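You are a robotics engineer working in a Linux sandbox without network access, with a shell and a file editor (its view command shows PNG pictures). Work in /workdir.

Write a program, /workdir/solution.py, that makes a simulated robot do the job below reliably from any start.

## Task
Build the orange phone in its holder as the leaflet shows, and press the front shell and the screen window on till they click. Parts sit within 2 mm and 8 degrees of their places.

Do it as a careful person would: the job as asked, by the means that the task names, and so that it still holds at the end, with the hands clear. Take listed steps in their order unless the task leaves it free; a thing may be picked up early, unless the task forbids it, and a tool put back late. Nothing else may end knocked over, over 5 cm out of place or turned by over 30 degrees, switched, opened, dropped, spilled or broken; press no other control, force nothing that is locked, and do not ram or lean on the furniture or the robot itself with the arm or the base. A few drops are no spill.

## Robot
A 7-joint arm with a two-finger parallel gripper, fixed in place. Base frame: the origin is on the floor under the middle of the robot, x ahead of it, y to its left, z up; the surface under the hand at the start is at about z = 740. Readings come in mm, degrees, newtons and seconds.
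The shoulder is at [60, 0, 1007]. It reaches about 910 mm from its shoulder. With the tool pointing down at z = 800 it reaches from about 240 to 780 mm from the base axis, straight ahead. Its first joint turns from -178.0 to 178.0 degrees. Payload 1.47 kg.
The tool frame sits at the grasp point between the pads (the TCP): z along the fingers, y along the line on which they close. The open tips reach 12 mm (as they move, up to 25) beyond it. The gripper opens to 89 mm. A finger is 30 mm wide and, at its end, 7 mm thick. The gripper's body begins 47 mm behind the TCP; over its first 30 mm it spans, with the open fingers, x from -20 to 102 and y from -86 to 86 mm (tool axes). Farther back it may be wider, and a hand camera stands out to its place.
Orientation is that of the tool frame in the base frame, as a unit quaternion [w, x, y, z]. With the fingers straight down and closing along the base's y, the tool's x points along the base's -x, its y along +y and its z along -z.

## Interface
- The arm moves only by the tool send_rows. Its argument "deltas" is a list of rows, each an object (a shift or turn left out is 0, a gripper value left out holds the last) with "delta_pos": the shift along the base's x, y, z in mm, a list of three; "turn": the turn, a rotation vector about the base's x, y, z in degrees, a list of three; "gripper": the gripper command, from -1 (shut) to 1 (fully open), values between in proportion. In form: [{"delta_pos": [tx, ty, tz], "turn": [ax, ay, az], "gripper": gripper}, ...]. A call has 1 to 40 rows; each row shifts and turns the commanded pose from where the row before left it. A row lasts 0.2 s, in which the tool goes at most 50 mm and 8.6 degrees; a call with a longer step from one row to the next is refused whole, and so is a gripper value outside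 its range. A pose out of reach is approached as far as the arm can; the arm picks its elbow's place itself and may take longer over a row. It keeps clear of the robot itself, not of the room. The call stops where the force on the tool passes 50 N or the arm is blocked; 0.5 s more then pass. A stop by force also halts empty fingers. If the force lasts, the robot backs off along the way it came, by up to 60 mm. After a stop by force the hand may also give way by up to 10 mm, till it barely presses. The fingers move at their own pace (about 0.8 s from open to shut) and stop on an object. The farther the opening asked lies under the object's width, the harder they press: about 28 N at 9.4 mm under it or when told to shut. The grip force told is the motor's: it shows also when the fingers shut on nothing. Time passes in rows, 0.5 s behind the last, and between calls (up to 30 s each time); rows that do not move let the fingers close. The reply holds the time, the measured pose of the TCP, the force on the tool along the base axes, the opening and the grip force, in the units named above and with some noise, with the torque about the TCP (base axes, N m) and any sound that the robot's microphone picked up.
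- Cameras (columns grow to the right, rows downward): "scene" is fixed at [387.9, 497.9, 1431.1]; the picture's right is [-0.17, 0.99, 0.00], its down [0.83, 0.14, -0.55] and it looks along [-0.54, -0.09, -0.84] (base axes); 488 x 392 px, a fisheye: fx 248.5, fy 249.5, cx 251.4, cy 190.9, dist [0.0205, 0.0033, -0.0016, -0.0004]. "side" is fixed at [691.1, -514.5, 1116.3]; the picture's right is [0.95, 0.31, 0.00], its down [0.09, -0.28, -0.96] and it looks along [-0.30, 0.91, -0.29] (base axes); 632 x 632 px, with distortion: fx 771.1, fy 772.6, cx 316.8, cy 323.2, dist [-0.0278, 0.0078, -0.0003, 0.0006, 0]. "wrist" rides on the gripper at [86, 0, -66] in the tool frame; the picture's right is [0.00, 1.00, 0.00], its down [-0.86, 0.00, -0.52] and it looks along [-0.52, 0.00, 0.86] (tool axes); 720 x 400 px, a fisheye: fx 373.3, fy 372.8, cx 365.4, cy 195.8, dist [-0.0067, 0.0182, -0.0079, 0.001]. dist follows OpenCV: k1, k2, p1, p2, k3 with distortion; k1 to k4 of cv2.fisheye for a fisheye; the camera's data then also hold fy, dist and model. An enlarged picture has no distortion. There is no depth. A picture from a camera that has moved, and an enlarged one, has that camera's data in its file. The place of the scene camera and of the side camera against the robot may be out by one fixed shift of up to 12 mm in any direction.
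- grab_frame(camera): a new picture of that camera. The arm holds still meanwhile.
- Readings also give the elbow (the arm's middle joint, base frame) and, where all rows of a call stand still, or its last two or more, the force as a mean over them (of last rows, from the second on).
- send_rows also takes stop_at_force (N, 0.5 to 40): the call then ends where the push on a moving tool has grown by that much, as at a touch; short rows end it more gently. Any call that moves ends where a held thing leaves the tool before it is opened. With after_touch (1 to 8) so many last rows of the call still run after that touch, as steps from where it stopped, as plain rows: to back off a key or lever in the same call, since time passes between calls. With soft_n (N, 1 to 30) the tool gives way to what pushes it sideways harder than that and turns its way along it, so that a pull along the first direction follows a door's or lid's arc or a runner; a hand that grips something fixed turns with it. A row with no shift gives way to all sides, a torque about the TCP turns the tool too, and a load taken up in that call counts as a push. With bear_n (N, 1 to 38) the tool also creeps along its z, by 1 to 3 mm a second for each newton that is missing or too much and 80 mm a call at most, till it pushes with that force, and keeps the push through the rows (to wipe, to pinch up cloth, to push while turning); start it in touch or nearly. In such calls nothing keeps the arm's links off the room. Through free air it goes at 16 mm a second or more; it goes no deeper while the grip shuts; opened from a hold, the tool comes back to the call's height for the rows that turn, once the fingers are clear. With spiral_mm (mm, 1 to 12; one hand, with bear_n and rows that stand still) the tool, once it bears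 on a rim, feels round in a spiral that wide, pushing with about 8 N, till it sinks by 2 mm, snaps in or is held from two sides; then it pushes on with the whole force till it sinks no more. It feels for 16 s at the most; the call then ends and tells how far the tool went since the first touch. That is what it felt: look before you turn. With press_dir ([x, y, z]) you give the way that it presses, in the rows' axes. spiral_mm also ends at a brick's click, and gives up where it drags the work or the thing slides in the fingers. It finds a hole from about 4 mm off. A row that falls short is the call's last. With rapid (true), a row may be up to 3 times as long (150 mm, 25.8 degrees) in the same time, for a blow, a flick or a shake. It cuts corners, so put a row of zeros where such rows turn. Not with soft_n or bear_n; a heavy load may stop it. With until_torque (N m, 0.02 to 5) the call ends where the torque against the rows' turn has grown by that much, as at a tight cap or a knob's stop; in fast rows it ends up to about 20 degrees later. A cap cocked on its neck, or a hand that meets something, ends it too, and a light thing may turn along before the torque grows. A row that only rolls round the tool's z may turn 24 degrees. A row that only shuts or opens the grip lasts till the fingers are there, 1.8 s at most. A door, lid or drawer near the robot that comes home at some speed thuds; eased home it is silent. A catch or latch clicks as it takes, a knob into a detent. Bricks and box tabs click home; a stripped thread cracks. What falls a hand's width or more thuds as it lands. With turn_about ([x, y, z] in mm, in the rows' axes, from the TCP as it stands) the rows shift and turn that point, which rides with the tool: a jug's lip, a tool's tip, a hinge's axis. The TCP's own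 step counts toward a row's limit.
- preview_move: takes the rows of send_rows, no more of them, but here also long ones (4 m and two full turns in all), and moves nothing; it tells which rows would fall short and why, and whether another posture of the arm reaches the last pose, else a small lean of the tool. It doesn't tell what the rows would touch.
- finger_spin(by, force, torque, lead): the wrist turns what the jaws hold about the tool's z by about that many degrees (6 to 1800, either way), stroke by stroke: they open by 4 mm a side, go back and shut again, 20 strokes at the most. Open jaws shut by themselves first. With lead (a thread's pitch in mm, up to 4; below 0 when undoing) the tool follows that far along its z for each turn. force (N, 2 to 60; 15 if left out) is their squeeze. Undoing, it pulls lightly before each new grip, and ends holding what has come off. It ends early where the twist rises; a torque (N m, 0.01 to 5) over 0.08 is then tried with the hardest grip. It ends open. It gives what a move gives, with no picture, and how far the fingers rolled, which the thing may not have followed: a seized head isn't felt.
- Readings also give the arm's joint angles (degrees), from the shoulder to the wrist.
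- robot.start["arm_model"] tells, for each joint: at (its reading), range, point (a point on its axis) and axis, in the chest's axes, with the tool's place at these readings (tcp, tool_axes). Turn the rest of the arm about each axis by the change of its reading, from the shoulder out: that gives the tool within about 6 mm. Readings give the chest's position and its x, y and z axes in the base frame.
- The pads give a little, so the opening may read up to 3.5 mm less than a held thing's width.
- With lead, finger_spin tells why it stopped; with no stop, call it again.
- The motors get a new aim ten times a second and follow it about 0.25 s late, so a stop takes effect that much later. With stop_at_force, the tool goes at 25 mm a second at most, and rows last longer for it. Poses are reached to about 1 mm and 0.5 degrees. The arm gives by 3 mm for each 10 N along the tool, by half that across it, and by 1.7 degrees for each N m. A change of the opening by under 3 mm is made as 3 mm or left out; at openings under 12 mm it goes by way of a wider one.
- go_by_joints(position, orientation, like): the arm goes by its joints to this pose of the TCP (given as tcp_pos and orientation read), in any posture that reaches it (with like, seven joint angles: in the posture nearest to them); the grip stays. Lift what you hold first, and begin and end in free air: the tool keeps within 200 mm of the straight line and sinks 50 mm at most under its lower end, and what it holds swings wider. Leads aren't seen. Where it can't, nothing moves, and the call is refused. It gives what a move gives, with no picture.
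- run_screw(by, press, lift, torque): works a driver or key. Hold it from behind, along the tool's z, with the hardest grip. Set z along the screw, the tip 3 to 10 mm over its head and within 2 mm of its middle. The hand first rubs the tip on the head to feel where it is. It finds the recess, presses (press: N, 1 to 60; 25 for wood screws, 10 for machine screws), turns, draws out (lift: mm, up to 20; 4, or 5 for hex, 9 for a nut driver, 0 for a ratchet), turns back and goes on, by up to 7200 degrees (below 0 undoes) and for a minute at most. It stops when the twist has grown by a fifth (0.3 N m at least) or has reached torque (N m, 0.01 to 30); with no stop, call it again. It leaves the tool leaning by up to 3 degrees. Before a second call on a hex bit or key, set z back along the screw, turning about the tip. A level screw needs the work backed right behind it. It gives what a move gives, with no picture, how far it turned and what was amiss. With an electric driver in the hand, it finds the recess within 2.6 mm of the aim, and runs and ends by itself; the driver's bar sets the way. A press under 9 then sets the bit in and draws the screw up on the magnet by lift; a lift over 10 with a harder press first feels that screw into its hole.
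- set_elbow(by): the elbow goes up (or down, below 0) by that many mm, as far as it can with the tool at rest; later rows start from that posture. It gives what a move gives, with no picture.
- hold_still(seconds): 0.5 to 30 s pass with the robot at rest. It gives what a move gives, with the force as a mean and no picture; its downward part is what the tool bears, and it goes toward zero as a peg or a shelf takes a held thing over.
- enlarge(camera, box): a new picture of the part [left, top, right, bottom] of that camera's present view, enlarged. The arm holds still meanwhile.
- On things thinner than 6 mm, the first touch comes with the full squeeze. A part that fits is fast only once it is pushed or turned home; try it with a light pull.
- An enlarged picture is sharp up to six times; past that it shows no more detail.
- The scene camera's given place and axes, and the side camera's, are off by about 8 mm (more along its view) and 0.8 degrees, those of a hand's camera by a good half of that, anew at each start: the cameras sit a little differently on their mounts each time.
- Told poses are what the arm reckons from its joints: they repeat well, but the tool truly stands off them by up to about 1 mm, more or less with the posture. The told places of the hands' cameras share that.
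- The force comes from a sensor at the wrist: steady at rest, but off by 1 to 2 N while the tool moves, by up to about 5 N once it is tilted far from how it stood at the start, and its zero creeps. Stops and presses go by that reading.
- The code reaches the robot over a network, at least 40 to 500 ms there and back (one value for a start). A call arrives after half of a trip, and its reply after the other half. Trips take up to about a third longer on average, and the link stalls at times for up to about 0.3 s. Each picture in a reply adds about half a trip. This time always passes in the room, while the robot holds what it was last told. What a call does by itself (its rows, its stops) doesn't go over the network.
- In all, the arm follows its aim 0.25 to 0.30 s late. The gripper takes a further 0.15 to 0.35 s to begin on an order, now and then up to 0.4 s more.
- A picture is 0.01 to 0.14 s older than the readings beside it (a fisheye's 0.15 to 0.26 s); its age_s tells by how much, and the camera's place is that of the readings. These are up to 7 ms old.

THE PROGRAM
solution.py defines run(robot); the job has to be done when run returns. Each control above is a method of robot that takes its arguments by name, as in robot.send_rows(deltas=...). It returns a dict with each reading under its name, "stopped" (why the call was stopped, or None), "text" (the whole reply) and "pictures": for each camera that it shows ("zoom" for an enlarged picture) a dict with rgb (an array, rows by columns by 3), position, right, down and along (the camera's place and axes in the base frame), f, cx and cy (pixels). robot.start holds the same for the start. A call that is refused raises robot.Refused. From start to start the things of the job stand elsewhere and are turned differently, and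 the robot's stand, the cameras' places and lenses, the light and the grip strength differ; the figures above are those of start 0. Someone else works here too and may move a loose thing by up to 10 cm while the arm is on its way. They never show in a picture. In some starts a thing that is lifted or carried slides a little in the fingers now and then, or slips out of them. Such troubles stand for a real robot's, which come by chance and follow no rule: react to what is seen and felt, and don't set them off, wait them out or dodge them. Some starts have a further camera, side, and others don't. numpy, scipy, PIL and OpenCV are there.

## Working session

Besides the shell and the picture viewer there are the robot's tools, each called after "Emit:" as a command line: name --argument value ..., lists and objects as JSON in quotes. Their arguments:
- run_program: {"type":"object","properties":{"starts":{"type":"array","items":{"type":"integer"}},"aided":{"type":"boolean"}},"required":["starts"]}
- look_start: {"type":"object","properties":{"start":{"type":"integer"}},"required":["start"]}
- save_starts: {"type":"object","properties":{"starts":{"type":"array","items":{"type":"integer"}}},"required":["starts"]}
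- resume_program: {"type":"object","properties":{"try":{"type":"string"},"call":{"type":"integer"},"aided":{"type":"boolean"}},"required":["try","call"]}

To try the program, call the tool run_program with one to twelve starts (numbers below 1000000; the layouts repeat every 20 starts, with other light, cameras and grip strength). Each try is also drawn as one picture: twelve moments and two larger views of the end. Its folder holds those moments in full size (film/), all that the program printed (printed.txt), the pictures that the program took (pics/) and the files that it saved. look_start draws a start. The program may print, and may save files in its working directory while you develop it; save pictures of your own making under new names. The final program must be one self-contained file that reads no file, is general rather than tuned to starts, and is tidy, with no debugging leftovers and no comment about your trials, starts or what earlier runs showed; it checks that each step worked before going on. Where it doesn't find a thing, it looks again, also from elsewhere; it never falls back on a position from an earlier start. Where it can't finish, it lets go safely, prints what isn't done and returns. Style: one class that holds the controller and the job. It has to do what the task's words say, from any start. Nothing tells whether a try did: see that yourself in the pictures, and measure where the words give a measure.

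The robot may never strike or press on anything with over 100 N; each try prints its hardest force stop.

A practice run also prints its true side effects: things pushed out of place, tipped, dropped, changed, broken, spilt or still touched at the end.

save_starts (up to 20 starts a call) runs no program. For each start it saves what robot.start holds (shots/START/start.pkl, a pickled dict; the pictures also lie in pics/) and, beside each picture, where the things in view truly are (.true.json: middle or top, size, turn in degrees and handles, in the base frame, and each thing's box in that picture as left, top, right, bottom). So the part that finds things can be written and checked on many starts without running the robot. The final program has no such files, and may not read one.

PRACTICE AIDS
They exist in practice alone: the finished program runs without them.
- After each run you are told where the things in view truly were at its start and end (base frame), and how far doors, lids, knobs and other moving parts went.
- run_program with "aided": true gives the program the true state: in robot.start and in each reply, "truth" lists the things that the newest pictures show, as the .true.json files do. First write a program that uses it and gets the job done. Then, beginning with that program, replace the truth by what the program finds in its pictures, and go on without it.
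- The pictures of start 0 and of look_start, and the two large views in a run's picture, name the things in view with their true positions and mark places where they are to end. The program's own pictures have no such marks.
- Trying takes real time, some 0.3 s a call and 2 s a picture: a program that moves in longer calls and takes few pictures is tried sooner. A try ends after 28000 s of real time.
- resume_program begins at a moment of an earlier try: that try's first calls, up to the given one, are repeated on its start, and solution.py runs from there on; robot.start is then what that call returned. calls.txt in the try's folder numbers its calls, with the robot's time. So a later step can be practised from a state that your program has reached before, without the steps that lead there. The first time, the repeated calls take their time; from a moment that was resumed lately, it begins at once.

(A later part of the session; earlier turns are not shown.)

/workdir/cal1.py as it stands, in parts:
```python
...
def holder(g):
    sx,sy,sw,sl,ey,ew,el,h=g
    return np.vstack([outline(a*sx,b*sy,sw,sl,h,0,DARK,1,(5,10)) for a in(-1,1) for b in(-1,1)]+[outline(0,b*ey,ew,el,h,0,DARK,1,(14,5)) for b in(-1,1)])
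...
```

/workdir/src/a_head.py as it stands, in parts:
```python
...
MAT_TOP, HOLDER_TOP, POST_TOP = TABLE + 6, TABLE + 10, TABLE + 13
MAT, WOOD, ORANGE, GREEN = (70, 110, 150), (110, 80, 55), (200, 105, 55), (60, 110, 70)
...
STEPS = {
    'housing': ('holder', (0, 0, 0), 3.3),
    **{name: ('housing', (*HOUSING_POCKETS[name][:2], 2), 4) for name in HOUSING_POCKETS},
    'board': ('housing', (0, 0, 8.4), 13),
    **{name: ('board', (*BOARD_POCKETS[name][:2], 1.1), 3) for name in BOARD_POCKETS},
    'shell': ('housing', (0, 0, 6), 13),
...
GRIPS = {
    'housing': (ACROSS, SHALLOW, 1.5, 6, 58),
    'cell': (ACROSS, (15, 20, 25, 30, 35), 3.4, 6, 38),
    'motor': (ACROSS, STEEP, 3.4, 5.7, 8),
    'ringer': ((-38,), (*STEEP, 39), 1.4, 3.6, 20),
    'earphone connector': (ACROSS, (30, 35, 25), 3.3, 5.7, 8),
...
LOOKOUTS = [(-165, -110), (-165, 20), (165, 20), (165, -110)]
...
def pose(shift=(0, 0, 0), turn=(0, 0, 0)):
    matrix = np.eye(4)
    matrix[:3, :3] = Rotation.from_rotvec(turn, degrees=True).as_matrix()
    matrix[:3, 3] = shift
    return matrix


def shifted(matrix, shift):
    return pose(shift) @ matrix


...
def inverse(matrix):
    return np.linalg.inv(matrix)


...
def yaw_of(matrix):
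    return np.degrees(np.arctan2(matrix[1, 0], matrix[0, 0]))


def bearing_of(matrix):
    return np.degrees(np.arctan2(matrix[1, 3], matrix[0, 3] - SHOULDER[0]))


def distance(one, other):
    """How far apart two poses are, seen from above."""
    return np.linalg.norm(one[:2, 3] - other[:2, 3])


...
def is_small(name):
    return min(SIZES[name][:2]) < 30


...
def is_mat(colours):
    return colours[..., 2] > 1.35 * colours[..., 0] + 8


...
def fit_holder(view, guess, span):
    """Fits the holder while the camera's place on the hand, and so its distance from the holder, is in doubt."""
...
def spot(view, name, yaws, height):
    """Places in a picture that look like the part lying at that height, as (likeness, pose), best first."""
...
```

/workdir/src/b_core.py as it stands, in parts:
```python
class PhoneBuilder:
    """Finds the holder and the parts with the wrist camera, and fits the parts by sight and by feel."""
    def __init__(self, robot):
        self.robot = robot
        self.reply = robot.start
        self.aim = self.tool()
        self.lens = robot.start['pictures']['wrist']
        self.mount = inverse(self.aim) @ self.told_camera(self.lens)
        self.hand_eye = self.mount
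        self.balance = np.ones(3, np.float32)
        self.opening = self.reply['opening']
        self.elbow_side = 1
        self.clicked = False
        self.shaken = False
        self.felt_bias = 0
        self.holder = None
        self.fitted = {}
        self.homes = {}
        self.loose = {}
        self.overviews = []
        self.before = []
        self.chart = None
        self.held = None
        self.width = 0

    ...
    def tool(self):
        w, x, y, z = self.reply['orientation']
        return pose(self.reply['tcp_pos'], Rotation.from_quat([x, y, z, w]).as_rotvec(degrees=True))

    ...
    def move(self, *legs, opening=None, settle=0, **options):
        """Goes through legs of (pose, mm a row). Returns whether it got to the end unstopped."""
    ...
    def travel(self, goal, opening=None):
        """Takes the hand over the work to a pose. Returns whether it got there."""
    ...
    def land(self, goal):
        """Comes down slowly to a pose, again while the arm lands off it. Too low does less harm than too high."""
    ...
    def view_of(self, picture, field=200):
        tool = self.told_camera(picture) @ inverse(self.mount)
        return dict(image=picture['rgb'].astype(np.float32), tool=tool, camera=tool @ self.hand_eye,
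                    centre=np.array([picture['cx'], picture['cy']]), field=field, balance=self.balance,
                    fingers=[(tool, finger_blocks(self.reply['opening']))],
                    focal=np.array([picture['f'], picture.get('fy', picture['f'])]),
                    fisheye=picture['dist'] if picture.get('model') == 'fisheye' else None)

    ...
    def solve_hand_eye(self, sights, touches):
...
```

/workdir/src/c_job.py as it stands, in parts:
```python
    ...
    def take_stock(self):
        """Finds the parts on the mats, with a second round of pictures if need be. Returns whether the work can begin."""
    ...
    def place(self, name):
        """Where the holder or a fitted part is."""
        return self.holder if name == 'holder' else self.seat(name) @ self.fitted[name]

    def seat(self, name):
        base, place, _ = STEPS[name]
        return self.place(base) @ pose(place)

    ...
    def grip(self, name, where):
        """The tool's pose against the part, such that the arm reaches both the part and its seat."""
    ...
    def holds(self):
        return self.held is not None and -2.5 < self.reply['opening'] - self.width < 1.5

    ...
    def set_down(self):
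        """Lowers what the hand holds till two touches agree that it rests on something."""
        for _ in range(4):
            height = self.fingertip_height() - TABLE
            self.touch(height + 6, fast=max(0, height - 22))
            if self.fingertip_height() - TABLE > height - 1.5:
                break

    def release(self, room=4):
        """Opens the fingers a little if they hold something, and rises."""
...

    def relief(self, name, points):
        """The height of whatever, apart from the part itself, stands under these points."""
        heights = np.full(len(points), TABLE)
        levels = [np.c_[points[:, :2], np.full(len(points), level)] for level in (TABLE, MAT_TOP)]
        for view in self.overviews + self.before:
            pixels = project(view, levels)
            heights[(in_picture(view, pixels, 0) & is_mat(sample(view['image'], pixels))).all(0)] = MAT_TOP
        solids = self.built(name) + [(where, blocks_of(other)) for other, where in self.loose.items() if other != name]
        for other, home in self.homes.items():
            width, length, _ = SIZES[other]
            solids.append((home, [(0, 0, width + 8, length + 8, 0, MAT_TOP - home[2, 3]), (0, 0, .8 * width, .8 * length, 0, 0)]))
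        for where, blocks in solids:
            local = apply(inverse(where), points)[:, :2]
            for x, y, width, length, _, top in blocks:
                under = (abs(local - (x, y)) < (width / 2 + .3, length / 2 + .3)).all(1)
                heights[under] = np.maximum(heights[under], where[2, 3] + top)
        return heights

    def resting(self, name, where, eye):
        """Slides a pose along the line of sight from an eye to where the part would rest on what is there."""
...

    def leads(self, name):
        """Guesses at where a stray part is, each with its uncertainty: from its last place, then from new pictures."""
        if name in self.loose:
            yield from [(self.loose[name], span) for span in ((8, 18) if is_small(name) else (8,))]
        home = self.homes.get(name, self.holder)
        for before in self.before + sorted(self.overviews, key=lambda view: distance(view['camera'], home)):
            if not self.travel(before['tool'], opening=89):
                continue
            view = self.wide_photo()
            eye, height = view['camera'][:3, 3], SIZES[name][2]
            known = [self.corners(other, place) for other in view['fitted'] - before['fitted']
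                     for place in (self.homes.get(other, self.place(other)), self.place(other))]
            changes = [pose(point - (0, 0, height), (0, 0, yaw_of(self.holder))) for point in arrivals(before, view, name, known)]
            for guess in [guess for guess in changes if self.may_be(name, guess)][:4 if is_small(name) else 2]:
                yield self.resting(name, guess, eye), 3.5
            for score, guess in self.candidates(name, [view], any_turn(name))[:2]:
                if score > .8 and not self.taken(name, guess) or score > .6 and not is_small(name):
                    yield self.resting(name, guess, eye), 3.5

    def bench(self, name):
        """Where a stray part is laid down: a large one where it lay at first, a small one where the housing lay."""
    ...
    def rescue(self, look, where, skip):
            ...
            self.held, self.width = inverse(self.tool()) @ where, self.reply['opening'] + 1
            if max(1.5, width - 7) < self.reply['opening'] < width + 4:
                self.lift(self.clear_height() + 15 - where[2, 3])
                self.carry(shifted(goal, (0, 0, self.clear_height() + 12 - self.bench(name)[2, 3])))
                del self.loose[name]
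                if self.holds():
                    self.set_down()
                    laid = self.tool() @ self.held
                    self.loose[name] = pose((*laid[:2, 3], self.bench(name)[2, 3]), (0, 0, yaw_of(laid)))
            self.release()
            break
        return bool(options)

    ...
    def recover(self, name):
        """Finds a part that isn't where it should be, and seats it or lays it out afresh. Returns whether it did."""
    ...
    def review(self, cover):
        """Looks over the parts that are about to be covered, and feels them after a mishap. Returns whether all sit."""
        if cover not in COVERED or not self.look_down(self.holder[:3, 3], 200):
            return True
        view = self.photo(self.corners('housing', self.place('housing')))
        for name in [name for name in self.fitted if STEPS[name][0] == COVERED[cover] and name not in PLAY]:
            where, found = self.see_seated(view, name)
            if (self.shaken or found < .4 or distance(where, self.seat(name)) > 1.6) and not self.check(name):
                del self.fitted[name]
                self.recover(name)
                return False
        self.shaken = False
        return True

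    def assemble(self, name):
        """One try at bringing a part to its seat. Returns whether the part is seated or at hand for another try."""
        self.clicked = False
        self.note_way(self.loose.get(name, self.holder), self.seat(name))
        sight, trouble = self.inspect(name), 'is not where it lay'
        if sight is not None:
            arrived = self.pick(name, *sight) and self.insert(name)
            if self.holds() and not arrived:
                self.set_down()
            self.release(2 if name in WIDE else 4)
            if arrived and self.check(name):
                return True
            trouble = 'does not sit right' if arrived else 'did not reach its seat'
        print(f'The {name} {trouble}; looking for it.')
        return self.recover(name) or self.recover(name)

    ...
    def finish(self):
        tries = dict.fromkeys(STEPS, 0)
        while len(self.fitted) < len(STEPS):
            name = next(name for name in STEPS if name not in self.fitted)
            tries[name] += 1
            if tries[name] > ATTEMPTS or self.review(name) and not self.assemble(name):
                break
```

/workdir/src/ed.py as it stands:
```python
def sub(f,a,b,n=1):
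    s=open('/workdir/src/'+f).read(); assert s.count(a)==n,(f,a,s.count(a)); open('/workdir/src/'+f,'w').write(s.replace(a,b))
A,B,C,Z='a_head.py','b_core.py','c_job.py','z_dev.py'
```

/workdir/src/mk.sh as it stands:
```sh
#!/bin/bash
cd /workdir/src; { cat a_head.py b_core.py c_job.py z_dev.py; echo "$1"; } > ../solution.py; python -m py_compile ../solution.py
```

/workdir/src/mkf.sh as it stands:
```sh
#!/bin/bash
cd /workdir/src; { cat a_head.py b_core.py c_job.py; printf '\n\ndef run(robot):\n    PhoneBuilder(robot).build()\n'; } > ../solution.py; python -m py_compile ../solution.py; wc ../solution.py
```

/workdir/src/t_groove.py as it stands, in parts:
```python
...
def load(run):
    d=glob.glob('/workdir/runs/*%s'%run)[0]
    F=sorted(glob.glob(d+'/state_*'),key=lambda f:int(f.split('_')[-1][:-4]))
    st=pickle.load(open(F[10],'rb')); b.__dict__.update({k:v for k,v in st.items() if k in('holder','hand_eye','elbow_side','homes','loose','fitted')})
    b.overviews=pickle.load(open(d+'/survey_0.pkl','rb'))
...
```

```bash
cd /workdir && cat src/z_dev.py; cat ends.py; python ends.py 059; ls v | head -30; ls -d runs/* tries/* 2>/dev/null | tail -15
```

```text
import pickle,os,sys,time,re
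np.set_printoptions(precision=2,suppress=True,linewidth=200)
_fit=fit; _n=[0]; _B=[None]; _Q=[0]
def V(a): return '['+' '.join('%.2f'%x for x in a)+']'
def HP(M): R=inverse(_B[0].holder)@M; return V(R[:3,3])+V(turn_of(R))
def fit(view,name,guess,slack,solids=(),span=0.,yaws=(0,)):
    M,f=_fit(view,name,guess,slack,solids,span,yaws)
    if _Q[0]: return M,f
    _n[0]+=1; D=inverse(guess)@M; H=_B[0].holder; R=M if H is None else inverse(H)@M
    print('   fit#%d %s f=%.2f d=%s %s at %s %s'%(_n[0],name if isinstance(name,str) else '/'.join(name),f,V(D[:3,3]),V(turn_of(D)),V(R[:3,3]),V(turn_of(R))))
    if 'id' not in view:
        view['id']=_n[0]; cv2.imwrite('img%04d.jpg'%_n[0],view['image'].astype(np.uint8)[:,:,::-1],[1,97])
    pickle.dump(dict(view={k:v for k,v in view.items() if k!='image'},name=name,guess=guess,slack=slack,solids=solids,span=span,yaws=yaws,M=M,f=f),open('fit%04d.pkl'%_n[0],'wb'))
    return M,f
_arr=arrivals
def arrivals(before,after,name,known):
    r=_arr(before,after,name,known); b=_B[0]; print('   arrivals#%d'%b.robot.n,[V(apply(inverse(b.holder),p)[:2]) for p in r[:5]])
    pickle.dump([before,after],open('survey_%d.pkl'%b.robot.n,'wb')); return r
_rec=recognise
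def recognise(*a):
    r=_rec(*a); print('   recognise %.2f %s %s'%(r[0],r[1][1],HP(r[2]))); return r
NM={'phone cell':'cell','vibrator motor':'motor','rear camera':'camera','torch diode':'left diode','aerial strip':'aerial','mouthpiece capsule':'mouthpiece','main board':'board','phone screen':'screen','call key strip':'call keys','rear housing':'housing'}
class Spy:
    def __init__(s,r): s.r=r; s.Refused=r.Refused; s.start=r.start; s.n=0
    def __getattr__(s,k):
        def f(**kw):
            try: r=getattr(s.r,k)(**kw)
            except s.r.Refused as e: print('   REFUSED',k,e); raise
            s.n+=1
            if r.get('truth') is not None and _B[0].cur:
                b=_B[0]; T=r['truth']; T=T['things'] if isinstance(T,dict) else T
                T=sorted(T,key=lambda t:np.linalg.norm(np.subtract(t['centre'],b.reply['tcp_pos'])))
                for t in T:
                    if NM.get(t['name'],t['name'])==b.cur.replace('right diode','left diode') and k=='enlarge':
                        print('   TRUE',V(apply(inverse(b.holder),t['centre'])),'yaw %.0f'%((t['yaw']-yaw_of(b.holder)+180)%360-180),'tilt',t.get('tilt'),t['foot_top_z']); break
            if 'tcp_pos' in r and k!='enlarge':
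                known={'stopped','text','clock','tcp_pos','orientation','contact_force','torque','opening','grip_force','joint angles','elbow','pictures','chest position','chest axes','truth','stops so far'}
                ex={a:str(b)[:90] for a,b in r.items() if a not in known and not a.startswith(('mean','joints allow','stopped in row'))}
                st=re.sub(r'stopped in row (\d+): the force on the tool changed by as much.*',r'T\1',r['stopped'] or '')[:330]
                print('      %d %s t=%.1f p=%s F=%s o=%s %s %s %s'%(s.n,k[:4],r['clock'],r['tcp_pos'],r['contact_force'],r['opening'],np.round(r['joint angles']).astype(int).tolist() if k!='send_rows' or len(kw['deltas'])>9 and 'stop_at_force' not in kw else '',st,ex or ''))
            return r
        return f
def toss(b,name):
    g=b.rng; a=apply(inverse(b.holder),(b.tool()@b.held)[:3,3]); t=g.uniform(0,1); t=1 if g.uniform()<.15 else t
    if name=='board' and GAP: t=g.uniform(.62,.9)
    p=a*(1-t)+apply(inverse(b.holder),b.seat(name)[:3,3])*t+(*g.uniform(-1,1,2)*(25 if is_small(name) else 12),0); p[1]=np.clip(p[1],-140,85 if is_small(name) else 45); p[2]=0
    groove=GROOVE and len(b.tosses)%2==1
    if groove: p=np.array([g.uniform(-60,230),g.uniform(123,130),0])
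    for i in range(30):
        lean=g.choice([-30,-20,0,25,55]) if is_small(name) else np.degrees(np.arcsin(abs(b.held[0,2])))+g.uniform(-8,8)
        T=attitude(yaw_of(b.holder)+g.uniform(-15,15),lean:=g.uniform(35,55)) if groove else attitude(yaw_of(b.aim)-90+g.uniform(-1,1)*(50 if is_small(name) else 12),lean); T=shifted(T,apply(b.holder,p)-(T@b.held)[:3,3]); T[2,3]+=b.clear_height()-750+max(4,30*np.sin(np.radians(-lean)))
        if b.reaches(T): break
    print('TOSS',name,V(p),lean); del b.loose[name]
    b.move((shifted(b.aim,(0,0,15)),8),*b.route(shifted(b.aim,(0,0,15)),T,12),settle=2); b.move(opening=b.width+8); b.summary.append('groove' if groove else 'toss'); return False
def wrap(b,k):
    o=getattr(b,k)
    def f(*a,**kw):
        if k=='rub' and b.held is None: print('   RUB',V(a[0]))
        if k in('assemble','pick','inspect','insert','check','recover'): print('%s %s'%(k.upper(),a[0]))
        if k=='release': print('RELEASE',b.cur)
        if k=='rescue': print('RESCUE',a[0],HP(a[1]),a[2]); b.n_res+=1
        if k=='examine': print('EXAMINE',HP(a[1]),a[2])
        if k=='review' and a[0] in COVERED: print('REVIEW')
        if k=='assemble':
            if b.cur!=a[0]: b.n_ins=b.n_pick=b.n_res=0; b.t0=time.time()
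            b.cur=a[0]
        if k in('assemble','check','recover'): save(b)
        if k=='candidates': _Q[0]=1
        if k=='pick': b.n_pick+=1
        if k=='insert' and a[0] in b.tosses: b.tosses.remove(a[0]); return toss(b,a[0])
        r=o(*a,**kw)
        if k=='free_grips' and a[2]<1: r=list(islice(r,5))
        _Q[0]=0
        if k=='rub' and b.held is not None: D=inverse(b.seat(b.cur))@b.tool()@b.held; print('   touch Wiggle part-seat %s %s'%(V(D[:3,3]),V(turn_of(D))))
        if k=='touch':
            extra='tip %.2f'%(b.fingertip_height()-b.holder[2,3])
            if b.held is not None:
                D=inverse(b.seat(b.cur))@b.tool()@b.held; extra='part-seat %s %s'%(V(D[:3,3]),V(turn_of(D))); b.n_ins+=1
            elif b.cur: extra+=' proud %.2f'%(b.fingertip_height()-apply(b.seat(b.cur),FEEL_AT.get(b.cur,(0,0,SIZES[b.cur][2])))[2]-b.felt_bias*(b.cur in FELT_FLAT))
            print('   touch',r,extra)
        elif k=='candidates': print('   cand',a[0],[('%.2f'%s,V((inverse(b.holder)@w)[:2,3]),round(yaw_of(inverse(b.holder)@w))) for s,w in r[:3]])
        elif k=='inspect': print('   inspect',None if r is None else HP(r[0]))
        elif k=='examine': print('   examine',None if r is None else (r[1][1],HP(r[2])))
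        elif k=='drag': print('   drag',r,HP(b.loose[a[0][0]])); b.summary+=['drag']*r
        elif k=='free_grips' and a[2]<1: print('   grips',[(round(yaw_of(g)-90),round(np.degrees(np.arccos(-g[2,2]))),round(_),'%.1f'%apply(g,(-15,0,finger_reach(w)))[2]) for g,w,_ in r[:6]])
        elif k=='pick':
            x=''
            if b.held is not None: x='low %.2f lean %.0f dz 0'%(apply(inverse(b.held),[(x,0,finger_reach(b.reply['opening'])) for x in(-15,15)])[:,2].min(),np.degrees(np.arcsin(b.held[0,2]))*1)
            print('   pick',r,x)
        elif k=='assemble':
            ok=a[0] in b.fitted
            print('=> %s %s off %s picks %d touches %d t=%.0f real %.0f'%(a[0],ok,V(b.fitted[a[0]][:2,3]) if ok else '',b.n_pick,b.n_ins,b.reply['clock'],time.time()-b.t0))
            if ok or not r: b.summary.append('%s%s:%d/%d%s'%('' if r else 'FAIL ',a[0][:7],b.n_pick,b.n_ins,'R%d'%b.n_res if b.n_res else ''))
        elif k=='calibrate': X=inverse(b.mount)@b.hand_eye; print('CAL',r,X[:3,3],turn_of(X),b.holder[:3,3])
        elif k=='take_stock': pickle.dump(b.overviews,open('survey_0.pkl','wb')); print('STOCK',len(b.homes),len(b.overviews))
        elif k in('insert','find_holder','check','press','recover'): print('  ',k,r)
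        if k=='swing' and not r: print('   NOSWING',b.reply['joint angles']); b.summary.append('noswing')
        if k=='insert' and not r: b.summary.append('LOST')
        if k=='assemble' and not r and GOON and a[0] not in('housing','board','shell'): b.fitted[a[0]]=np.eye(4); return True
        return r
    setattr(b,k,f)
GOON=True; TOSS=None; GAP=False; GROOVE=False
def save(b):
    d={k:v for k,v in b.__dict__.items() if k!='robot' and not callable(v) and k not in('overviews','reply','lens','before')}
    d['reply']={k:v for k,v in b.reply.items() if k!='pictures'}
    pickle.dump(d,open('state_%d.pkl'%b.robot.n,'wb')); print('   state',b.robot.n)
def run(robot):
    spy=Spy(robot)
    b=_B[0]=PhoneBuilder(spy); b.cur=None; b.summary=[]; b.rng=np.random.default_rng(int(robot.start['pictures']['wrist']['rgb'].sum()))
    b.tosses=list(TOSS(b.rng)) if TOSS else []
    for k in('assemble','pick','inspect','press','insert','release','check','touch','calibrate','find_holder','candidates','rub','recover','examine','rescue','review','free_grips','take_stock','drag','swing'): wrap(b,k)
    so=sys.stdout; sys.stdout=open('log.txt','w',buffering=1)
    try: b.build()
    except Exception:
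        import traceback; traceback.print_exc(file=sys.stdout); b.summary.append('CRASH '+traceback.format_exc()[-300:])
    finally:
        sys.stdout=so; print(' '.join(s for s in b.summary if not s.endswith((':1/1',':1/2'))),'| fitted',len(b.fitted))
def only(b):
    need=set(b.tosses)|{'housing'}|set(EXTRA)
    if need&{'earpiece','screen','number pad','call keys','shell','window'}: need.add('board')
    if 'window' in need: need.add('shell')
    for name in STEPS:
        for i in range(5):
            if name in need and name not in b.fitted and not b.assemble(name): return
EXTRA=[]
def short(): PhoneBuilder.finish=only
SMALL=[n for n in HOUSING_POCKETS if n!='cell']
BIG=['cell','board','screen','number pad','call keys','earpiece','shell','window','housing']
import sys,glob,cv2,numpy as np
ims=[]
for d in sorted(glob.glob('runs/%s_*'%sys.argv[1])):
    im=cv2.imread(d+'/film.png')[630:900,860:1080]; im=cv2.resize(im,None,fx=1.45,fy=1.45,interpolation=cv2.INTER_CUBIC)
    cv2.putText(im,d[-4:],(4,18),0,.6,(0,255,255),2); ims.append(im)
while len(ims)%6: ims.append(ims[0]*0)
cv2.imwrite('v/a.png',np.vstack([np.hstack(ims[i:i+6]) for i in range(0,len(ims),6)]))
a.png
all_scene.png
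all_side.png
all_wrist.png
b.png
b1.png
b2.png
b3.png
c.png
g_aerial.png
g_board.png
g_call.png
g_cam.png
g_cell.png
g_chg.png
g_ear.png
g_housing.png
g_jack.png
g_led.png
g_mic.png
g_number.png
g_ringer.png
g_screen.png
g_shell.png
g_vib.png
g_window.png
leaf.png
leaf_s.png
runs/058_start1357
runs/058_start1363
runs/059_start1380
runs/059_start1381
runs/059_start1382
runs/059_start1383
runs/059_start1384
runs/059_start1385
runs/059_start1386
runs/059_start1387
runs/059_start1388
runs/059_start1390
runs/059_start1393
runs/059_start1394
runs/060_start1385
```

View /workdir/v/a.png

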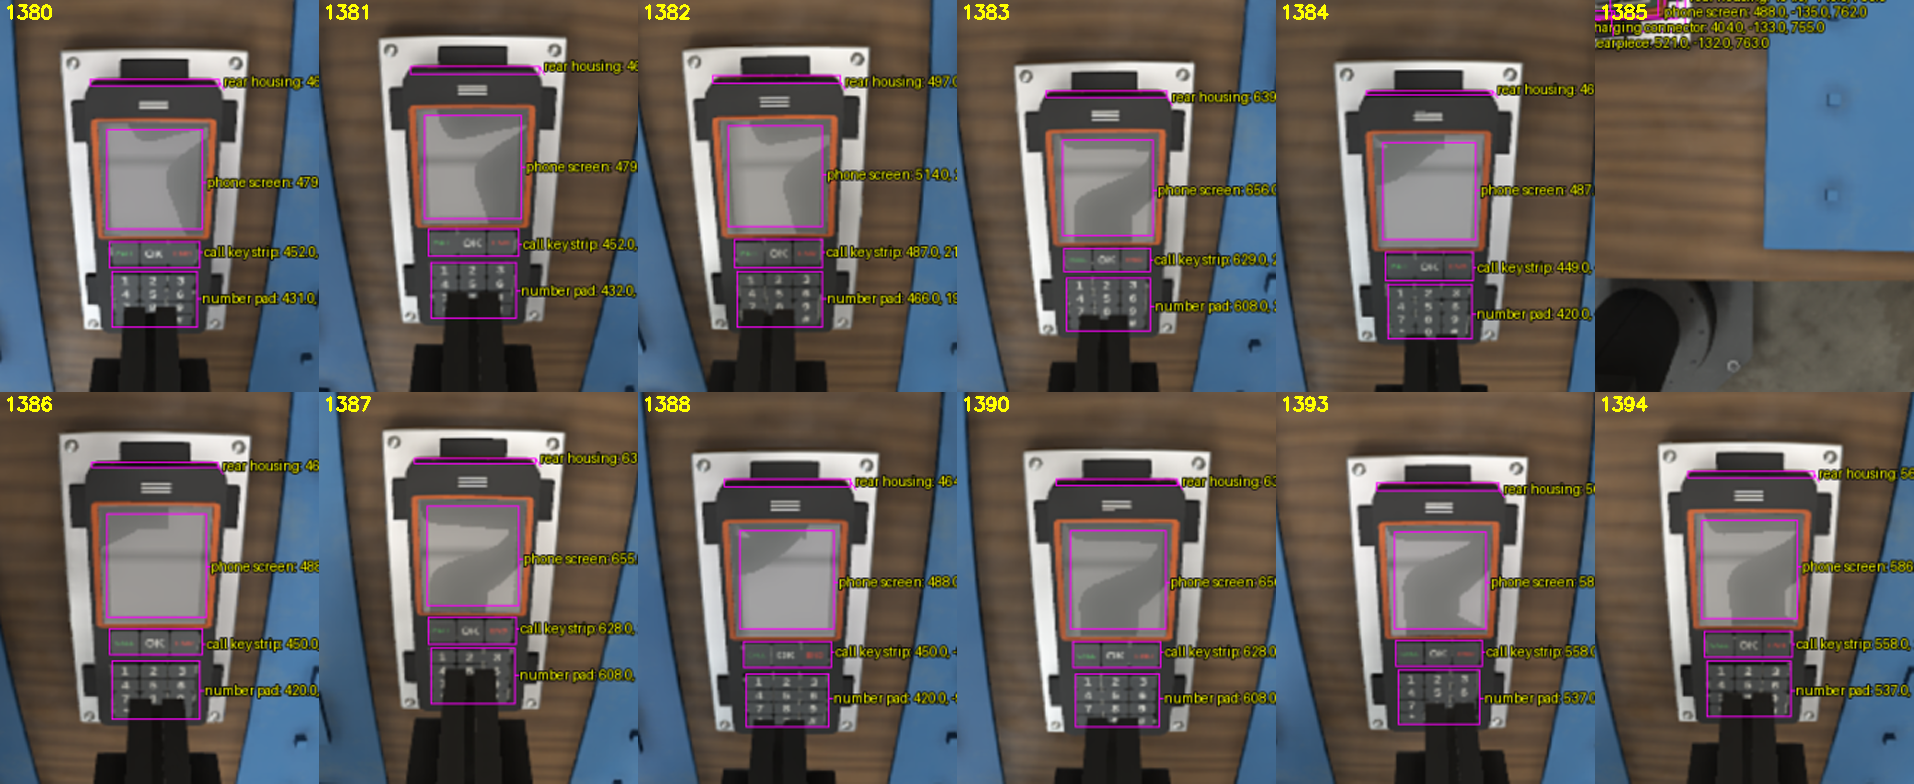

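```bash
cd /workdir && sed -n 540,600p runs/059_start1385/calls.txt | cut -c1-330; ls runs/059_start1385/pics | tail -60; ls runs/060_start1385 runs/060_start1385/pics; cat runs/060_start1385/printed.txt | cut -c1-1500
```

```text
540 1116.2 s go_by_joints
541 1119.3 s send_rows
542 1119.4 s enlarge
543 1121.0 s send_rows
544 1122.0 s send_rows
545 1129.8 s send_rows
546 1132.4 s send_rows
547 1134.3 s send_rows
548 1135.5 s send_rows
549 1138.0 s send_rows
550 1138.1 s enlarge
551 1143.2 s send_rows
552 1143.3 s enlarge
553 1143.5 s enlarge
554 1144.8 s send_rows
555 1146.9 s send_rows
556 1148.2 s send_rows
557 1149.6 s send_rows
558 1158.2 s send_rows
559 1158.2 s enlarge
560 1159.6 s send_rows
561 1164.1 s go_by_joints
562 1167.6 s send_rows
563 1167.7 s enlarge
564 1181.7 s send_rows
565 1181.8 s enlarge
566 1189.8 s send_rows
567 1191.2 s go_by_joints
568 1194.3 s send_rows
569 1194.4 s enlarge
570 1198.1 s send_rows
571 1198.2 s enlarge
572 1212.7 s send_rows
573 1212.9 s enlarge
574 1214.1 s send_rows
575 1215.8 s go_by_joints
576 1223.0 s send_rows
577 1223.1 s enlarge
578 1229.9 s send_rows
579 1231.4 s go_by_joints
580 1238.7 s send_rows
581 1238.8 s enlarge
582 1245.5 s send_rows
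583 1247.8 s go_by_joints
584 1254.5 s send_rows
585 1254.6 s enlarge
586 1263.2 s send_rows
587 1265.0 s go_by_joints
588 1273.1 s send_rows
589 1273.5 s enlarge
590 1276.5 s send_rows
591 1277.9 s go_by_joints
592 1281.1 s send_rows
593 1281.2 s enlarge
594 1285.5 s send_rows
595 1285.6 s enlarge
596 1296.5 s send_rows
597 1296.6 s enlarge
598 1300.3 s send_rows
599 1300.4 s enlarge
600 1308.1 s send_rows
601_zoom.json
601_zoom.png
603_zoom.json
603_zoom.png
604_zoom.json
604_zoom.png
611_zoom.json
611_zoom.png
615_zoom.json
615_zoom.png
617_zoom.json
617_zoom.png
621_zoom.json
621_zoom.png
623_zoom.json
623_zoom.png
626_zoom.json
626_zoom.png
630_zoom.json
630_zoom.png
634_zoom.json
634_zoom.png
638_zoom.json
638_zoom.png
642_zoom.json
642_zoom.png
647_zoom.json
647_zoom.png
649_zoom.json
649_zoom.png
651_zoom.json
651_zoom.png
653_zoom.json
653_zoom.png
657_zoom.json
657_zoom.png
659_zoom.json
659_zoom.png
661_zoom.json
661_zoom.png
666_zoom.json
666_zoom.png
668_zoom.json
668_zoom.png
670_zoom.json
670_zoom.png
674_zoom.json
674_zoom.png
676_zoom.json
676_zoom.png
680_zoom.json
680_zoom.png
682_zoom.json
682_zoom.png
687_zoom.json
687_zoom.png
689_zoom.json
689_zoom.png
691_zoom.json
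691_zoom.png
runs/060_start1385:
calls.txt
film
film.png
pics
printed.txt
solution.py

runs/060_start1385/pics:
609_wrist.json
609_wrist.png
clock: 1146.9
tcp_pos: [446.4, -137.6, 795.9]
orientation: [-0.175, -0.009, 0.984, 0.005]
contact_force: [-0.6, 1.2, 0.4]
torque: [0.03, 0.01, 0.0]
opening: 32.0
grip_force: 0.9
joint angles: [48.2, 49.1, -72.7, 119.4, 40.3, 71.7, 130.8]
elbow: [252.1, 139.1, 1187.0]
joints allow a turn about the tool's z of: [50.0, -340.0]
chest position: [0.2, 0.0, 1007.0]
chest axes: [[1.0, 0.0, 0.0], [0.0, 1.0, 0.0], [0.0, 0.0, 1.0]]
stopped in row 5: the held thing left the tool; the commanded pose is now the measured one
main board [464.0, -141.0, 760.0] -90.0 0
phone screen [488.0, -135.0, 762.0] -90.0 2
earpiece [521.0, -132.0, 763.0] -82.0 0
call key strip [450.0, -141.0, 764.0] -91.0 4
number pad [419.0, -139.0, 764.0] -86.0 2
```

```bash
cd /workdir/src && cat > /tmp/e.py <<'EOF'
from ed import *
sub(C,'''    def leads(self, name):
        """Guesses at where a stray part is, each with its uncertainty: from its last place, then from new pictures."""
        if name in self.loose:
            yield from [(self.loose[name], span) for span in ((8, 18) if is_small(name) else (8,))]
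        home = self.homes.get(name, self.holder)
        for before in self.before + sorted(self.overviews, key=lambda view: distance(view['camera'], home)):
            if not self.travel''','''    def leads(self, name):
        """Guesses at where a stray part is, each with its uncertainty, likeliest first."""
        spans, home = (8, 18) if is_small(name) else (8,), self.homes.get(name, self.holder)
        if name in self.loose:
            yield from product([self.loose[name]], spans)
        yield from self.traces(name, self.before)
        if name in self.lost:
            above = self.lost[name][:3, 3] + (0, 0, 100)
            yield from product([self.resting(name, self.lost[name], above)], spans)
        yield from self.traces(name, sorted(self.overviews, key=lambda view: distance(view['camera'], home)))

    def traces(self, name, views):
        """Takes these pictures anew, and gives leads where something like the part has turned up in them."""
        for before in views:
            if not self.travel''')
sub(C,'''                del self.fitted[name]
                self.recover(name)
''','''                self.lost[name] = self.place(name)
                del self.fitted[name]
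                self.recover(name)
''')
sub(C,'''            if self.holds() and not arrived:
                self.set_down()
            self.release(2''','''            if self.holds() and not arrived:
                self.set_down()
            if self.held is not None:
                self.let_go_of(name, not arrived)
            self.release(2''')
sub(C,'''                    self.loose[name] = pose((*laid[:2, 3], self.bench(name)[2, 3]), (0, 0, yaw_of(laid)))
            self.release()''','''                    self.loose[name] = pose((*laid[:2, 3], self.bench(name)[2, 3]), (0, 0, yaw_of(laid)))
                self.let_go_of(name, True)
            self.release()''')
sub(C,'''    def relief(self, name, points):''','''    def let_go_of(self, name, mishap):
        """Notes where a part has left the fingers. A mishap near the holder may have upset the parts in it."""
        where = self.tool() @ self.held
        self.lost[name] = pose(where[:3, 3], (0, 0, yaw_of(where)))
        self.shaken |= mishap and distance(where, self.holder) < 100

    def relief(self, name, points):''')
sub(B,'''        self.loose = {}
''','''        self.loose = {}
        self.lost = {}
''')
EOF
PYTHONPATH=. python /tmp/e.py; ./mkf.sh; cd ..; ls runs/059_start1385/pics | grep png | head -20 | tr '\n' ' '; cat runs/059_start1385/pics/603_zoom.json; sed -n 1,60p runs/059_start1385/calls.txt | grep -n "enlarge\|grab" | tr '\n' ' '; sed -n 520,545p runs/059_start1385/calls.txt | tr '\n' ';'; ls runs/059_start1385/pics | grep png | grep "^5[6-9]" | tr '\n' ' '
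```

```text
 1712 12145 93086 ../solution.py
000_scene.png 000_side.png 000_wrist.png 007_zoom.png 009_zoom.png 012_zoom.png 014_zoom.png 017_zoom.png 021_zoom.png 026_zoom.png 033_zoom.png 038_zoom.png 043_zoom.png 048_zoom.png 051_zoom.png 055_zoom.png 059_zoom.png 067_zoom.png 070_zoom.png 071_zoom.png {"position": [388.2, -139.6, 893.5], "right": [-0.0044, 1.0, -0.0049], "down": [0.9823, 0.0053, 0.1868], "along": [0.1868, -0.0041, -0.9823], "f": 1355.4, "cx": 310.8, "cy": -49.8, "age_s": 0.228}5:5 13.0 s enlarge 7:7 17.4 s enlarge 9:9 21.8 s enlarge 11:11 26.4 s enlarge 13:13 30.8 s enlarge 16:16 38.3 s enlarge 20:20 46.0 s enlarge 25:25 59.6 s enlarge 29:29 69.5 s enlarge 33:33 76.5 s enlarge 37:37 82.5 s enlarge 39:39 115.5 s enlarge 43:43 121.3 s enlarge 46:46 125.4 s enlarge 53:53 139.8 s enlarge 55:55 145.6 s enlarge 56:56 145.9 s enlarge 520 1069.9 s send_rows;521 1071.7 s send_rows;522 1074.8 s send_rows;523 1076.6 s send_rows;524 1078.0 s send_rows;525 1079.3 s send_rows;526 1081.0 s go_by_joints;527 1088.9 s send_rows;528 1089.0 s enlarge;529 1091.7 s send_rows;530 1093.2 s send_rows;531 1096.3 s send_rows;532 1098.0 s send_rows;533 1099.2 s send_rows;534 1101.0 s go_by_joints;535 1105.3 s send_rows;536 1105.5 s enlarge;537 1112.8 s send_rows;538 1113.0 s enlarge;539 1114.5 s send_rows;540 1116.2 s go_by_joints;541 1119.3 s send_rows;542 1119.4 s enlarge;543 1121.0 s send_rows;544 1122.0 s send_rows;545 1129.8 s send_rows;565_zoom.png 567_zoom.png 568_zoom.png 579_zoom.png 587_zoom.png 589_zoom.png 593_zoom.png 
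```

```bash
cd /workdir/src && cat > /tmp/e.py <<'EOF'
from ed import *
sub(C,'''                self.lost[name] = self.place(name)
                del self.fitted[name]
''','''                del self.fitted[name]
''')
EOF
PYTHONPATH=. python /tmp/e.py
cat > z_resume.py <<'EOF'
def resume(RUN,CALL,CUR):
    import glob,json
    def pic(p):
        d=json.load(open(p[:-4]+'.json')); d['rgb']=cv2.imread(p)[:,:,::-1].copy(); return d
    zs=sorted(glob.glob(RUN+'/pics/*_zoom.png'),key=lambda p:int(os.path.basename(p).split('_')[0]))
    calls=[int(l.split()[0]) for l in open(RUN+'/calls.txt') if 'enlarge' in l]
    Z=dict(zip(calls,zs)); w=pic(RUN+'/pics/000_wrist.png')
    init=PhoneBuilder.__init__
    def ini(b,robot):
        r=robot.grab_frame(camera='wrist')
        robot.start['pictures']=r['pictures']
        if 'arm_model' not in robot.start: robot.start['arm_model']=pickle.load(open('/workdir/shots/0/start.pkl','rb'))['arm_model']
        init(b,robot)
    PhoneBuilder.__init__=ini
    def build(b):
        real=b.reply; b.reply={**real,'opening':89}
        view=b.view_of(w,450); _,guess=spot(view,'holder',range(-180,0,5),HOLDER_TOP)[0]; where,f=fit_holder(view,guess,5)
        b.holder=pose((*where[:2,3],HOLDER_TOP),(0,0,yaw_of(where)+180*(where[:2,1]@where[:2,3]<0)))
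        b.elbow_side=-1 if bearing_of(b.holder)>0 else 1
        sights,touches=[],[]
        for i,p in enumerate(zs[:7]):
            b.reply['opening']=89 if i<5 else 0
            view=b.view_of(pic(p)); where,f=fit_holder(view,b.holder,24 if i==0 else 12 if i<5 else 3)
            sights.append((view['tool'],inverse(view['camera'])@where))
            if i>=5: touches.append(sights[-1][1])
            b.solve_hand_eye(sights,touches)
        print('CAL',(inverse(b.mount)@b.hand_eye)[:3,3],b.holder[:3,3])
        b.reply['opening']=89
        def wide(p,fitted):
            v=b.view_of(pic(p)); v={**v,'image':v['image'].astype(np.uint8),'fitted':set(fitted)}
            c=v['image'][::4,::4].reshape(-1,3); m=c[is_mat(c)]
            if len(m)>1000: v['balance']=b.balance=(MAT/np.median(m,axis=0)).astype(np.float32)
            return v
        ov=[wide(p,()) for p in zs[7:11]]; sv=b.survey; b.survey=lambda places: ov if places is LOOKOUTS else []
        b.take_stock(); b.survey=sv
        for n in STEPS:
            if n==CUR: break
            b.fitted[n]=np.eye(4); b.loose.pop(n)
        b.loose.pop(CUR); b.before=[wide(Z[CALL],b.fitted)]; b.cur=CUR; b.n_ins=b.n_pick=b.n_res=0; b.t0=time.time()
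        b.reply=real; b.width=GRIPS[CUR][4]; b.held=inverse(b.grip(CUR,b.homes[CUR]))
        b.let_go_of(CUR,True); b.release()
        if b.recover(CUR) or b.recover(CUR): b.finish()
        b.move((shifted(b.aim,(0,0,90)),15),settle=3)
    PhoneBuilder.build=build
EOF
./mk.sh "$(cat z_resume.py)
GOON=False
resume('/workdir/runs/059_start1385',528,'call keys')"; ls ../shots | head -3
```

```text
0
1
10
```

Emit:
resume_program --try "059_start1385" --call 555 --aided true

```text
start 1385: the program crashed; ended at 1147 s after 1 calls; force stops 0; side effects: ph menu is still touched; picture: runs/061_start1385/film.png
truly, at the start (base frame, mm): rear housing middle [516.0, 71.0, 752.0], turned -92.0 degrees; phone cell middle [535.0, -254.0, 756.0], turned -91.0 degrees; ringer middle [538.0, -314.0, 756.0], turned -91.0 degrees; vibrator motor middle [403.0, -257.0, 756.0], turned -91.0 degrees; rear camera middle [402.0, -317.0, 756.0], turned -91.0 degrees; torch diode middle [353.0, -256.0, 756.0], turned -91.0 degrees; torch diode middle [352.0, -316.0, 756.0], turned -91.0 degrees; earphone connector middle [398.0, -377.0, 756.0], turned -91.0 degrees; aerial strip middle [459.0, -281.0, 756.0], turned -91.0 degrees; charging connector middle [350.0, -376.0, 756.0], turned -91.0 degrees; mouthpiece capsule middle [303.0, -256.0, 756.0], turned -91.0 degrees; main board middle [502.0, -380.0, 754.0], turned -91.0 degrees; phone screen middle [390.0, 76.0, 755.0], turned -92.0 degrees; earpiece middle [302.0, -316.0, 755.0], turned -91.0 degrees; call key strip middle [312.0, -13.0, 757.0], turned -92.0 degrees; number pad middle [313.0, 80.0, 757.0], turned -92.0 degrees
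truly, at the end (base frame, mm): rear housing middle [464.0, -140.0, 756.0], turned -90.0 degrees; charging connector middle [403.0, -133.0, 755.0], turned -90.0 degrees; main board middle [464.0, -140.0, 760.0], turned -90.0 degrees; phone screen middle [487.0, -140.0, 762.0], turned -90.0 degrees; earpiece middle [522.0, -140.0, 762.0], turned -91.0 degrees; call key strip middle [449.0, -141.0, 767.0], turned -89.0 degrees; number pad middle [420.0, -141.0, 763.0], turned -90.0 degrees; front shell middle [512.0, -21.0, 751.0], turned -92.0 degrees; screen window middle [386.0, -16.0, 754.0], turned -92.0 degrees; phone parts board middle [438.0, 28.0, 746.0], turned -92.0 degrees; phone parts board middle [422.0, -317.0, 746.0], turned -91.0 degrees; phone leaflet middle [674.0, -198.0, 883.0], turned -90.0 degrees; bobbin keeper middle [440.0, 191.0, 752.0], turned -90.0 degrees; felt washer middle [498.0, 191.0, 755.0], turned -90.0 degrees; tension disc middle [382.0, 191.0, 754.0], turned -90.0 degrees; thread reel middle [562.0, 191.0, 769.0], turned -90.0 degrees
Traceback (most recent call last):
  File "solution.py", line 1818, in run
    b=_B[0]=PhoneBuilder(spy); b.cur=None; b.summary=[]; b.rng=np.random.default_rng(int(robot.start['pictures']['wrist']['rgb'].sum()))
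            ~~~~~~~~~~~~^^^^^
  File "solution.py", line 1847, in ini
    r=robot.grab_frame(camera='wrist')
  File "solution.py", line 1739, in f
    if r.get('truth') is not None and _B[0].cur:
                                      ^^^^^^^^^
AttributeError: 'NoneType' object has no attribute 'cur'
```

```bash
cd /workdir/src && sed -i "s/        r=robot.grab_frame(camera='wrist')/        print(robot.start['opening'],robot.start['stopped'],robot.start['tcp_pos']); r=robot.r.grab_frame(camera='wrist')/" z_resume.py && ./mk.sh "$(cat z_resume.py)
GOON=False
resume('/workdir/runs/059_start1385',528,'call keys')"; cat ../runs/060_start1385/solution.py; cat ../runs/060_start1385/calls.txt | tail -3; tail -3 ../runs/061_start1385/calls.txt
```

```text
def run(robot):
    s=robot.start
    print(s['text'][:900])
    r=robot.grab_frame(camera='wrist')
    T=r['truth']; T=T['things'] if isinstance(T,dict) else T
    for t in T:
        if t['name'] in('call key strip','phone screen','main board','number pad','earpiece'): print(t['name'],t['centre'],t['yaw'],t.get('tilt'))
554 1144.8 s send_rows
555 1146.9 s send_rows
556 1147.0 s grab_frame
554 1144.8 s send_rows
555 1146.5 s send_rows
556 1146.6 s grab_frame
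```

Emit:
resume_program --try "059_start1385" --call 555 --aided true

```text
start 1385: the program ran to its end; ended at 1531 s after 185 calls; force stops 0; side effects: none; picture: runs/062_start1385/film.png
truly, at the start (base frame, mm): rear housing middle [516.0, 71.0, 752.0], turned -92.0 degrees; phone cell middle [535.0, -254.0, 756.0], turned -91.0 degrees; ringer middle [538.0, -314.0, 756.0], turned -91.0 degrees; vibrator motor middle [403.0, -257.0, 756.0], turned -91.0 degrees; rear camera middle [402.0, -317.0, 756.0], turned -91.0 degrees; torch diode middle [353.0, -256.0, 756.0], turned -91.0 degrees; torch diode middle [352.0, -316.0, 756.0], turned -91.0 degrees; earphone connector middle [398.0, -377.0, 756.0], turned -91.0 degrees; aerial strip middle [459.0, -281.0, 756.0], turned -91.0 degrees; charging connector middle [350.0, -376.0, 756.0], turned -91.0 degrees; mouthpiece capsule middle [303.0, -256.0, 756.0], turned -91.0 degrees; main board middle [502.0, -380.0, 754.0], turned -91.0 degrees; phone screen middle [390.0, 76.0, 755.0], turned -92.0 degrees; earpiece middle [302.0, -316.0, 755.0], turned -91.0 degrees; call key strip middle [312.0, -13.0, 757.0], turned -92.0 degrees; number pad middle [313.0, 80.0, 757.0], turned -92.0 degrees
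truly, at the end (base frame, mm): rear housing middle [464.0, -139.0, 756.0], turned -90.0 degrees; main board middle [464.0, -140.0, 760.0], turned -90.0 degrees; phone screen middle [487.0, -140.0, 762.0], turned -90.0 degrees; call key strip middle [449.0, -140.0, 763.0], turned -89.0 degrees; number pad middle [420.0, -140.0, 763.0], turned -90.0 degrees; front shell middle [464.0, -139.0, 762.0], turned -90.0 degrees; screen window middle [488.0, -139.0, 767.0], turned -90.0 degrees; phone leaflet middle [674.0, -198.0, 883.0], turned -90.0 degrees; phone parts board middle [438.0, 28.0, 746.0], turned -92.0 degrees; phone parts board middle [422.0, -317.0, 746.0], turned -91.0 degrees; felt washer middle [498.0, 191.0, 755.0], turned -90.0 degrees; thread reel middle [562.0, 191.0, 769.0], turned -90.0 degrees; bobbin keeper middle [440.0, 191.0, 752.0], turned -90.0 degrees; tension disc middle [382.0, 191.0, 754.0], turned -90.0 degrees; tension thumb nut middle [324.0, 191.0, 751.0], turned -90.0 degrees; winder parts board middle [444.0, 225.0, 749.0], turned -90.0 degrees
41.3 None [445.3, -140.7, 795.3]
shell:1/4 window:1/4 | fitted 18
```

```bash
cd /workdir/src && grep -v "^      \|fit#\|state" ../runs/062_start1385/log.txt | head -50 | cut -c1-170; python - <<'EOF'
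s=open('z_resume.py').read()
s=s.replace("b.let_go_of(CUR,True); b.release()\n","""b.let_go_of(CUR,True); b.release()
        for n,d,t in MOVES:
            g=b.grip(n,b.seat(n)); w_=GRIPS[n][4]; b.travel(shifted(b.seat(n)@g,(0,0,10)),opening=w_+6); b.land(shifted(b.seat(n)@g,(0,0,.8)))
            b.move(opening=max(0,w_-10)); G=b.seat(n)@pose(d,(0,0,t))@g
            b.move((shifted(b.aim,(0,0,4)),2),(shifted(G,(0,0,3.5)),2),settle=2); b.move(opening=w_+6); b.move((shifted(b.aim,(0,0,20)),5))
""")
open('z_resume.py','w').write(s)
EOF
./mk.sh "$(cat z_resume.py)
GOON=False
MOVES=[('screen',(-5,.5,0),0),('earpiece',(-8,0,0),8),('number pad',(-2,-1.3,0),4)]
resume('/workdir/runs/059_start1385',528,'call keys')"
```

```text
CAL [-4.64 -1.32 -7.95] [ 464.25 -139.44  750.65]
   cand housing [('1.32', '[-210.36 52.18]', -2), ('0.80', '[-209.08 84.05]', -2), ('0.68', '[2.31 -153.91]', 1)]
   cand cell [('1.37', '[114.12 69.69]', -1), ('0.92', '[113.33 61.58]', 0), ('0.78', '[-119.35 -59.46]', -2)]
   cand motor [('1.20', '[116.52 -62.06]', 0), ('0.47', '[187.35 -172.03]', -4), ('0.39', '[183.57 3.82]', 5)]
   cand ringer [('1.42', '[174.36 73.28]', 0), ('0.78', '[-112.06 -151.11]', 0), ('0.77', '[-142.30 -150.19]', 0)]
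   cand earphone connector [('1.32', '[236.30 -67.23]', -1), ('0.72', '[175.44 -112.67]', 3), ('0.72', '[117.18 -111.73]', -1)]
   cand camera [('1.45', '[177.08 -62.82]', -1), ('1.12', '[116.47 -161.04]', -4), ('1.11', '[174.51 -114.26]', 1)]
   cand left diode [('1.48', '[115.76 -112.12]', 0), ('1.47', '[175.82 -112.69]', 0), ('1.13', '[176.36 -63.99]', 0)]
   cand right diode [('1.47', '[175.82 -112.69]', 0), ('1.13', '[176.36 -63.99]', 0), ('0.79', '[-112.06 -157.39]', -1)]
   cand mouthpiece [('1.32', '[115.40 -162.08]', 0), ('1.02', '[177.04 -64.13]', 0), ('1.02', '[174.44 -112.16]', 0)]
   cand charging connector [('1.39', '[235.86 -115.28]', 0), ('0.98', '[174.24 -162.11]', -1), ('0.85', '[121.02 88.20]', -1)]
   cand aerial [('1.38', '[141.55 -6.52]', -1), ('0.87', '[-211.77 3.99]', -2), ('0.75', '[194.20 -197.51]', -9)]
   cand board [('1.28', '[240.02 36.63]', 0), ('0.86', '[239.00 19.34]', 0), ('0.60', '[240.15 62.53]', 0)]
   cand earpiece [('1.41', '[175.36 -162.85]', -1), ('0.93', '[238.05 -115.27]', 4), ('0.64', '[120.13 88.46]', 7)]
   cand screen [('1.28', '[-216.23 -74.43]', -2), ('0.73', '[-22.32 -62.81]', 0), ('0.68', '[337.70 -149.95]', 0)]
   cand number pad [('1.10', '[-219.53 -151.45]', -2), ('0.80', '[236.46 -7.62]', 0), ('0.75', '[-215.56 -65.68]', -2)]
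   cand call keys [('1.19', '[-127.22 -152.44]', -2), ('0.88', '[-219.22 -140.97]', -2), ('0.69', '[-124.22 -57.62]', -2)]
   cand shell [('1.23', '[-118.55 48.54]', -2), ('0.47', '[-119.71 19.23]', -2), ('0.42', '[-169.19 -96.99]', -1)]
   cand window [('1.41', '[-123.52 -77.55]', -2), ('0.83', '[-126.11 8.68]', -2), ('0.77', '[-217.11 -75.28]', -2)]
STOCK 18 4
RELEASE call keys
RECOVER call keys
   TRUE [1.49 -15.26 12.35] yaw 1 tilt 0 [760.0, 767.0]
   arrivals#7 ['[-1.38 -13.15]', '[-59.58 -100.83]']
EXAMINE [-1.62 -11.83 11.35][0.00 0.00 0.00] 3.5
   TRUE [1.49 -15.26 12.35] yaw 1 tilt 0 [760.0, 767.0]
   recognise 1.13 top [0.79 -15.24 9.23][-0.00 -0.00 0.82]
   TRUE [1.49 -15.26 12.35] yaw 1 tilt 0 [760.0, 767.0]
   examine ('top', '[0.78 -15.14 11.40][0.00 0.00 0.82]')
CHECK call keys
   TRUE [1.49 -15.26 12.35] yaw 1 tilt 0 [760.0, 767.0]
   TRUE [1.43 -15.09 12.72] yaw 1 tilt 0 [760.0, 767.0]
   touch True tip 16.59 proud -0.31
   check True
   recover True
REVIEW
   TRUE [1.43 -15.09 12.72] yaw 1 tilt 0 [760.0, 767.0]
CHECK earpiece
   TRUE [1.43 -15.09 12.72] yaw 1 tilt 0 [760.0, 767.0]
   TRUE [1.08 -15.03 12.29] yaw 1 tilt 0 [760.0, 767.0]
   touch True tip 12.79 proud -3.80
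   check True
CHECK screen
   TRUE [1.08 -15.03 12.29] yaw 1 tilt 0 [760.0, 767.0]
   touch True tip 12.88 proud -3.71
   check True
CHECK number pad
   TRUE [1.25 -15.24 12.54] yaw 1 tilt 0 [760.0, 767.0]
   touch True tip 16.60 proud 0.32
   check True
```

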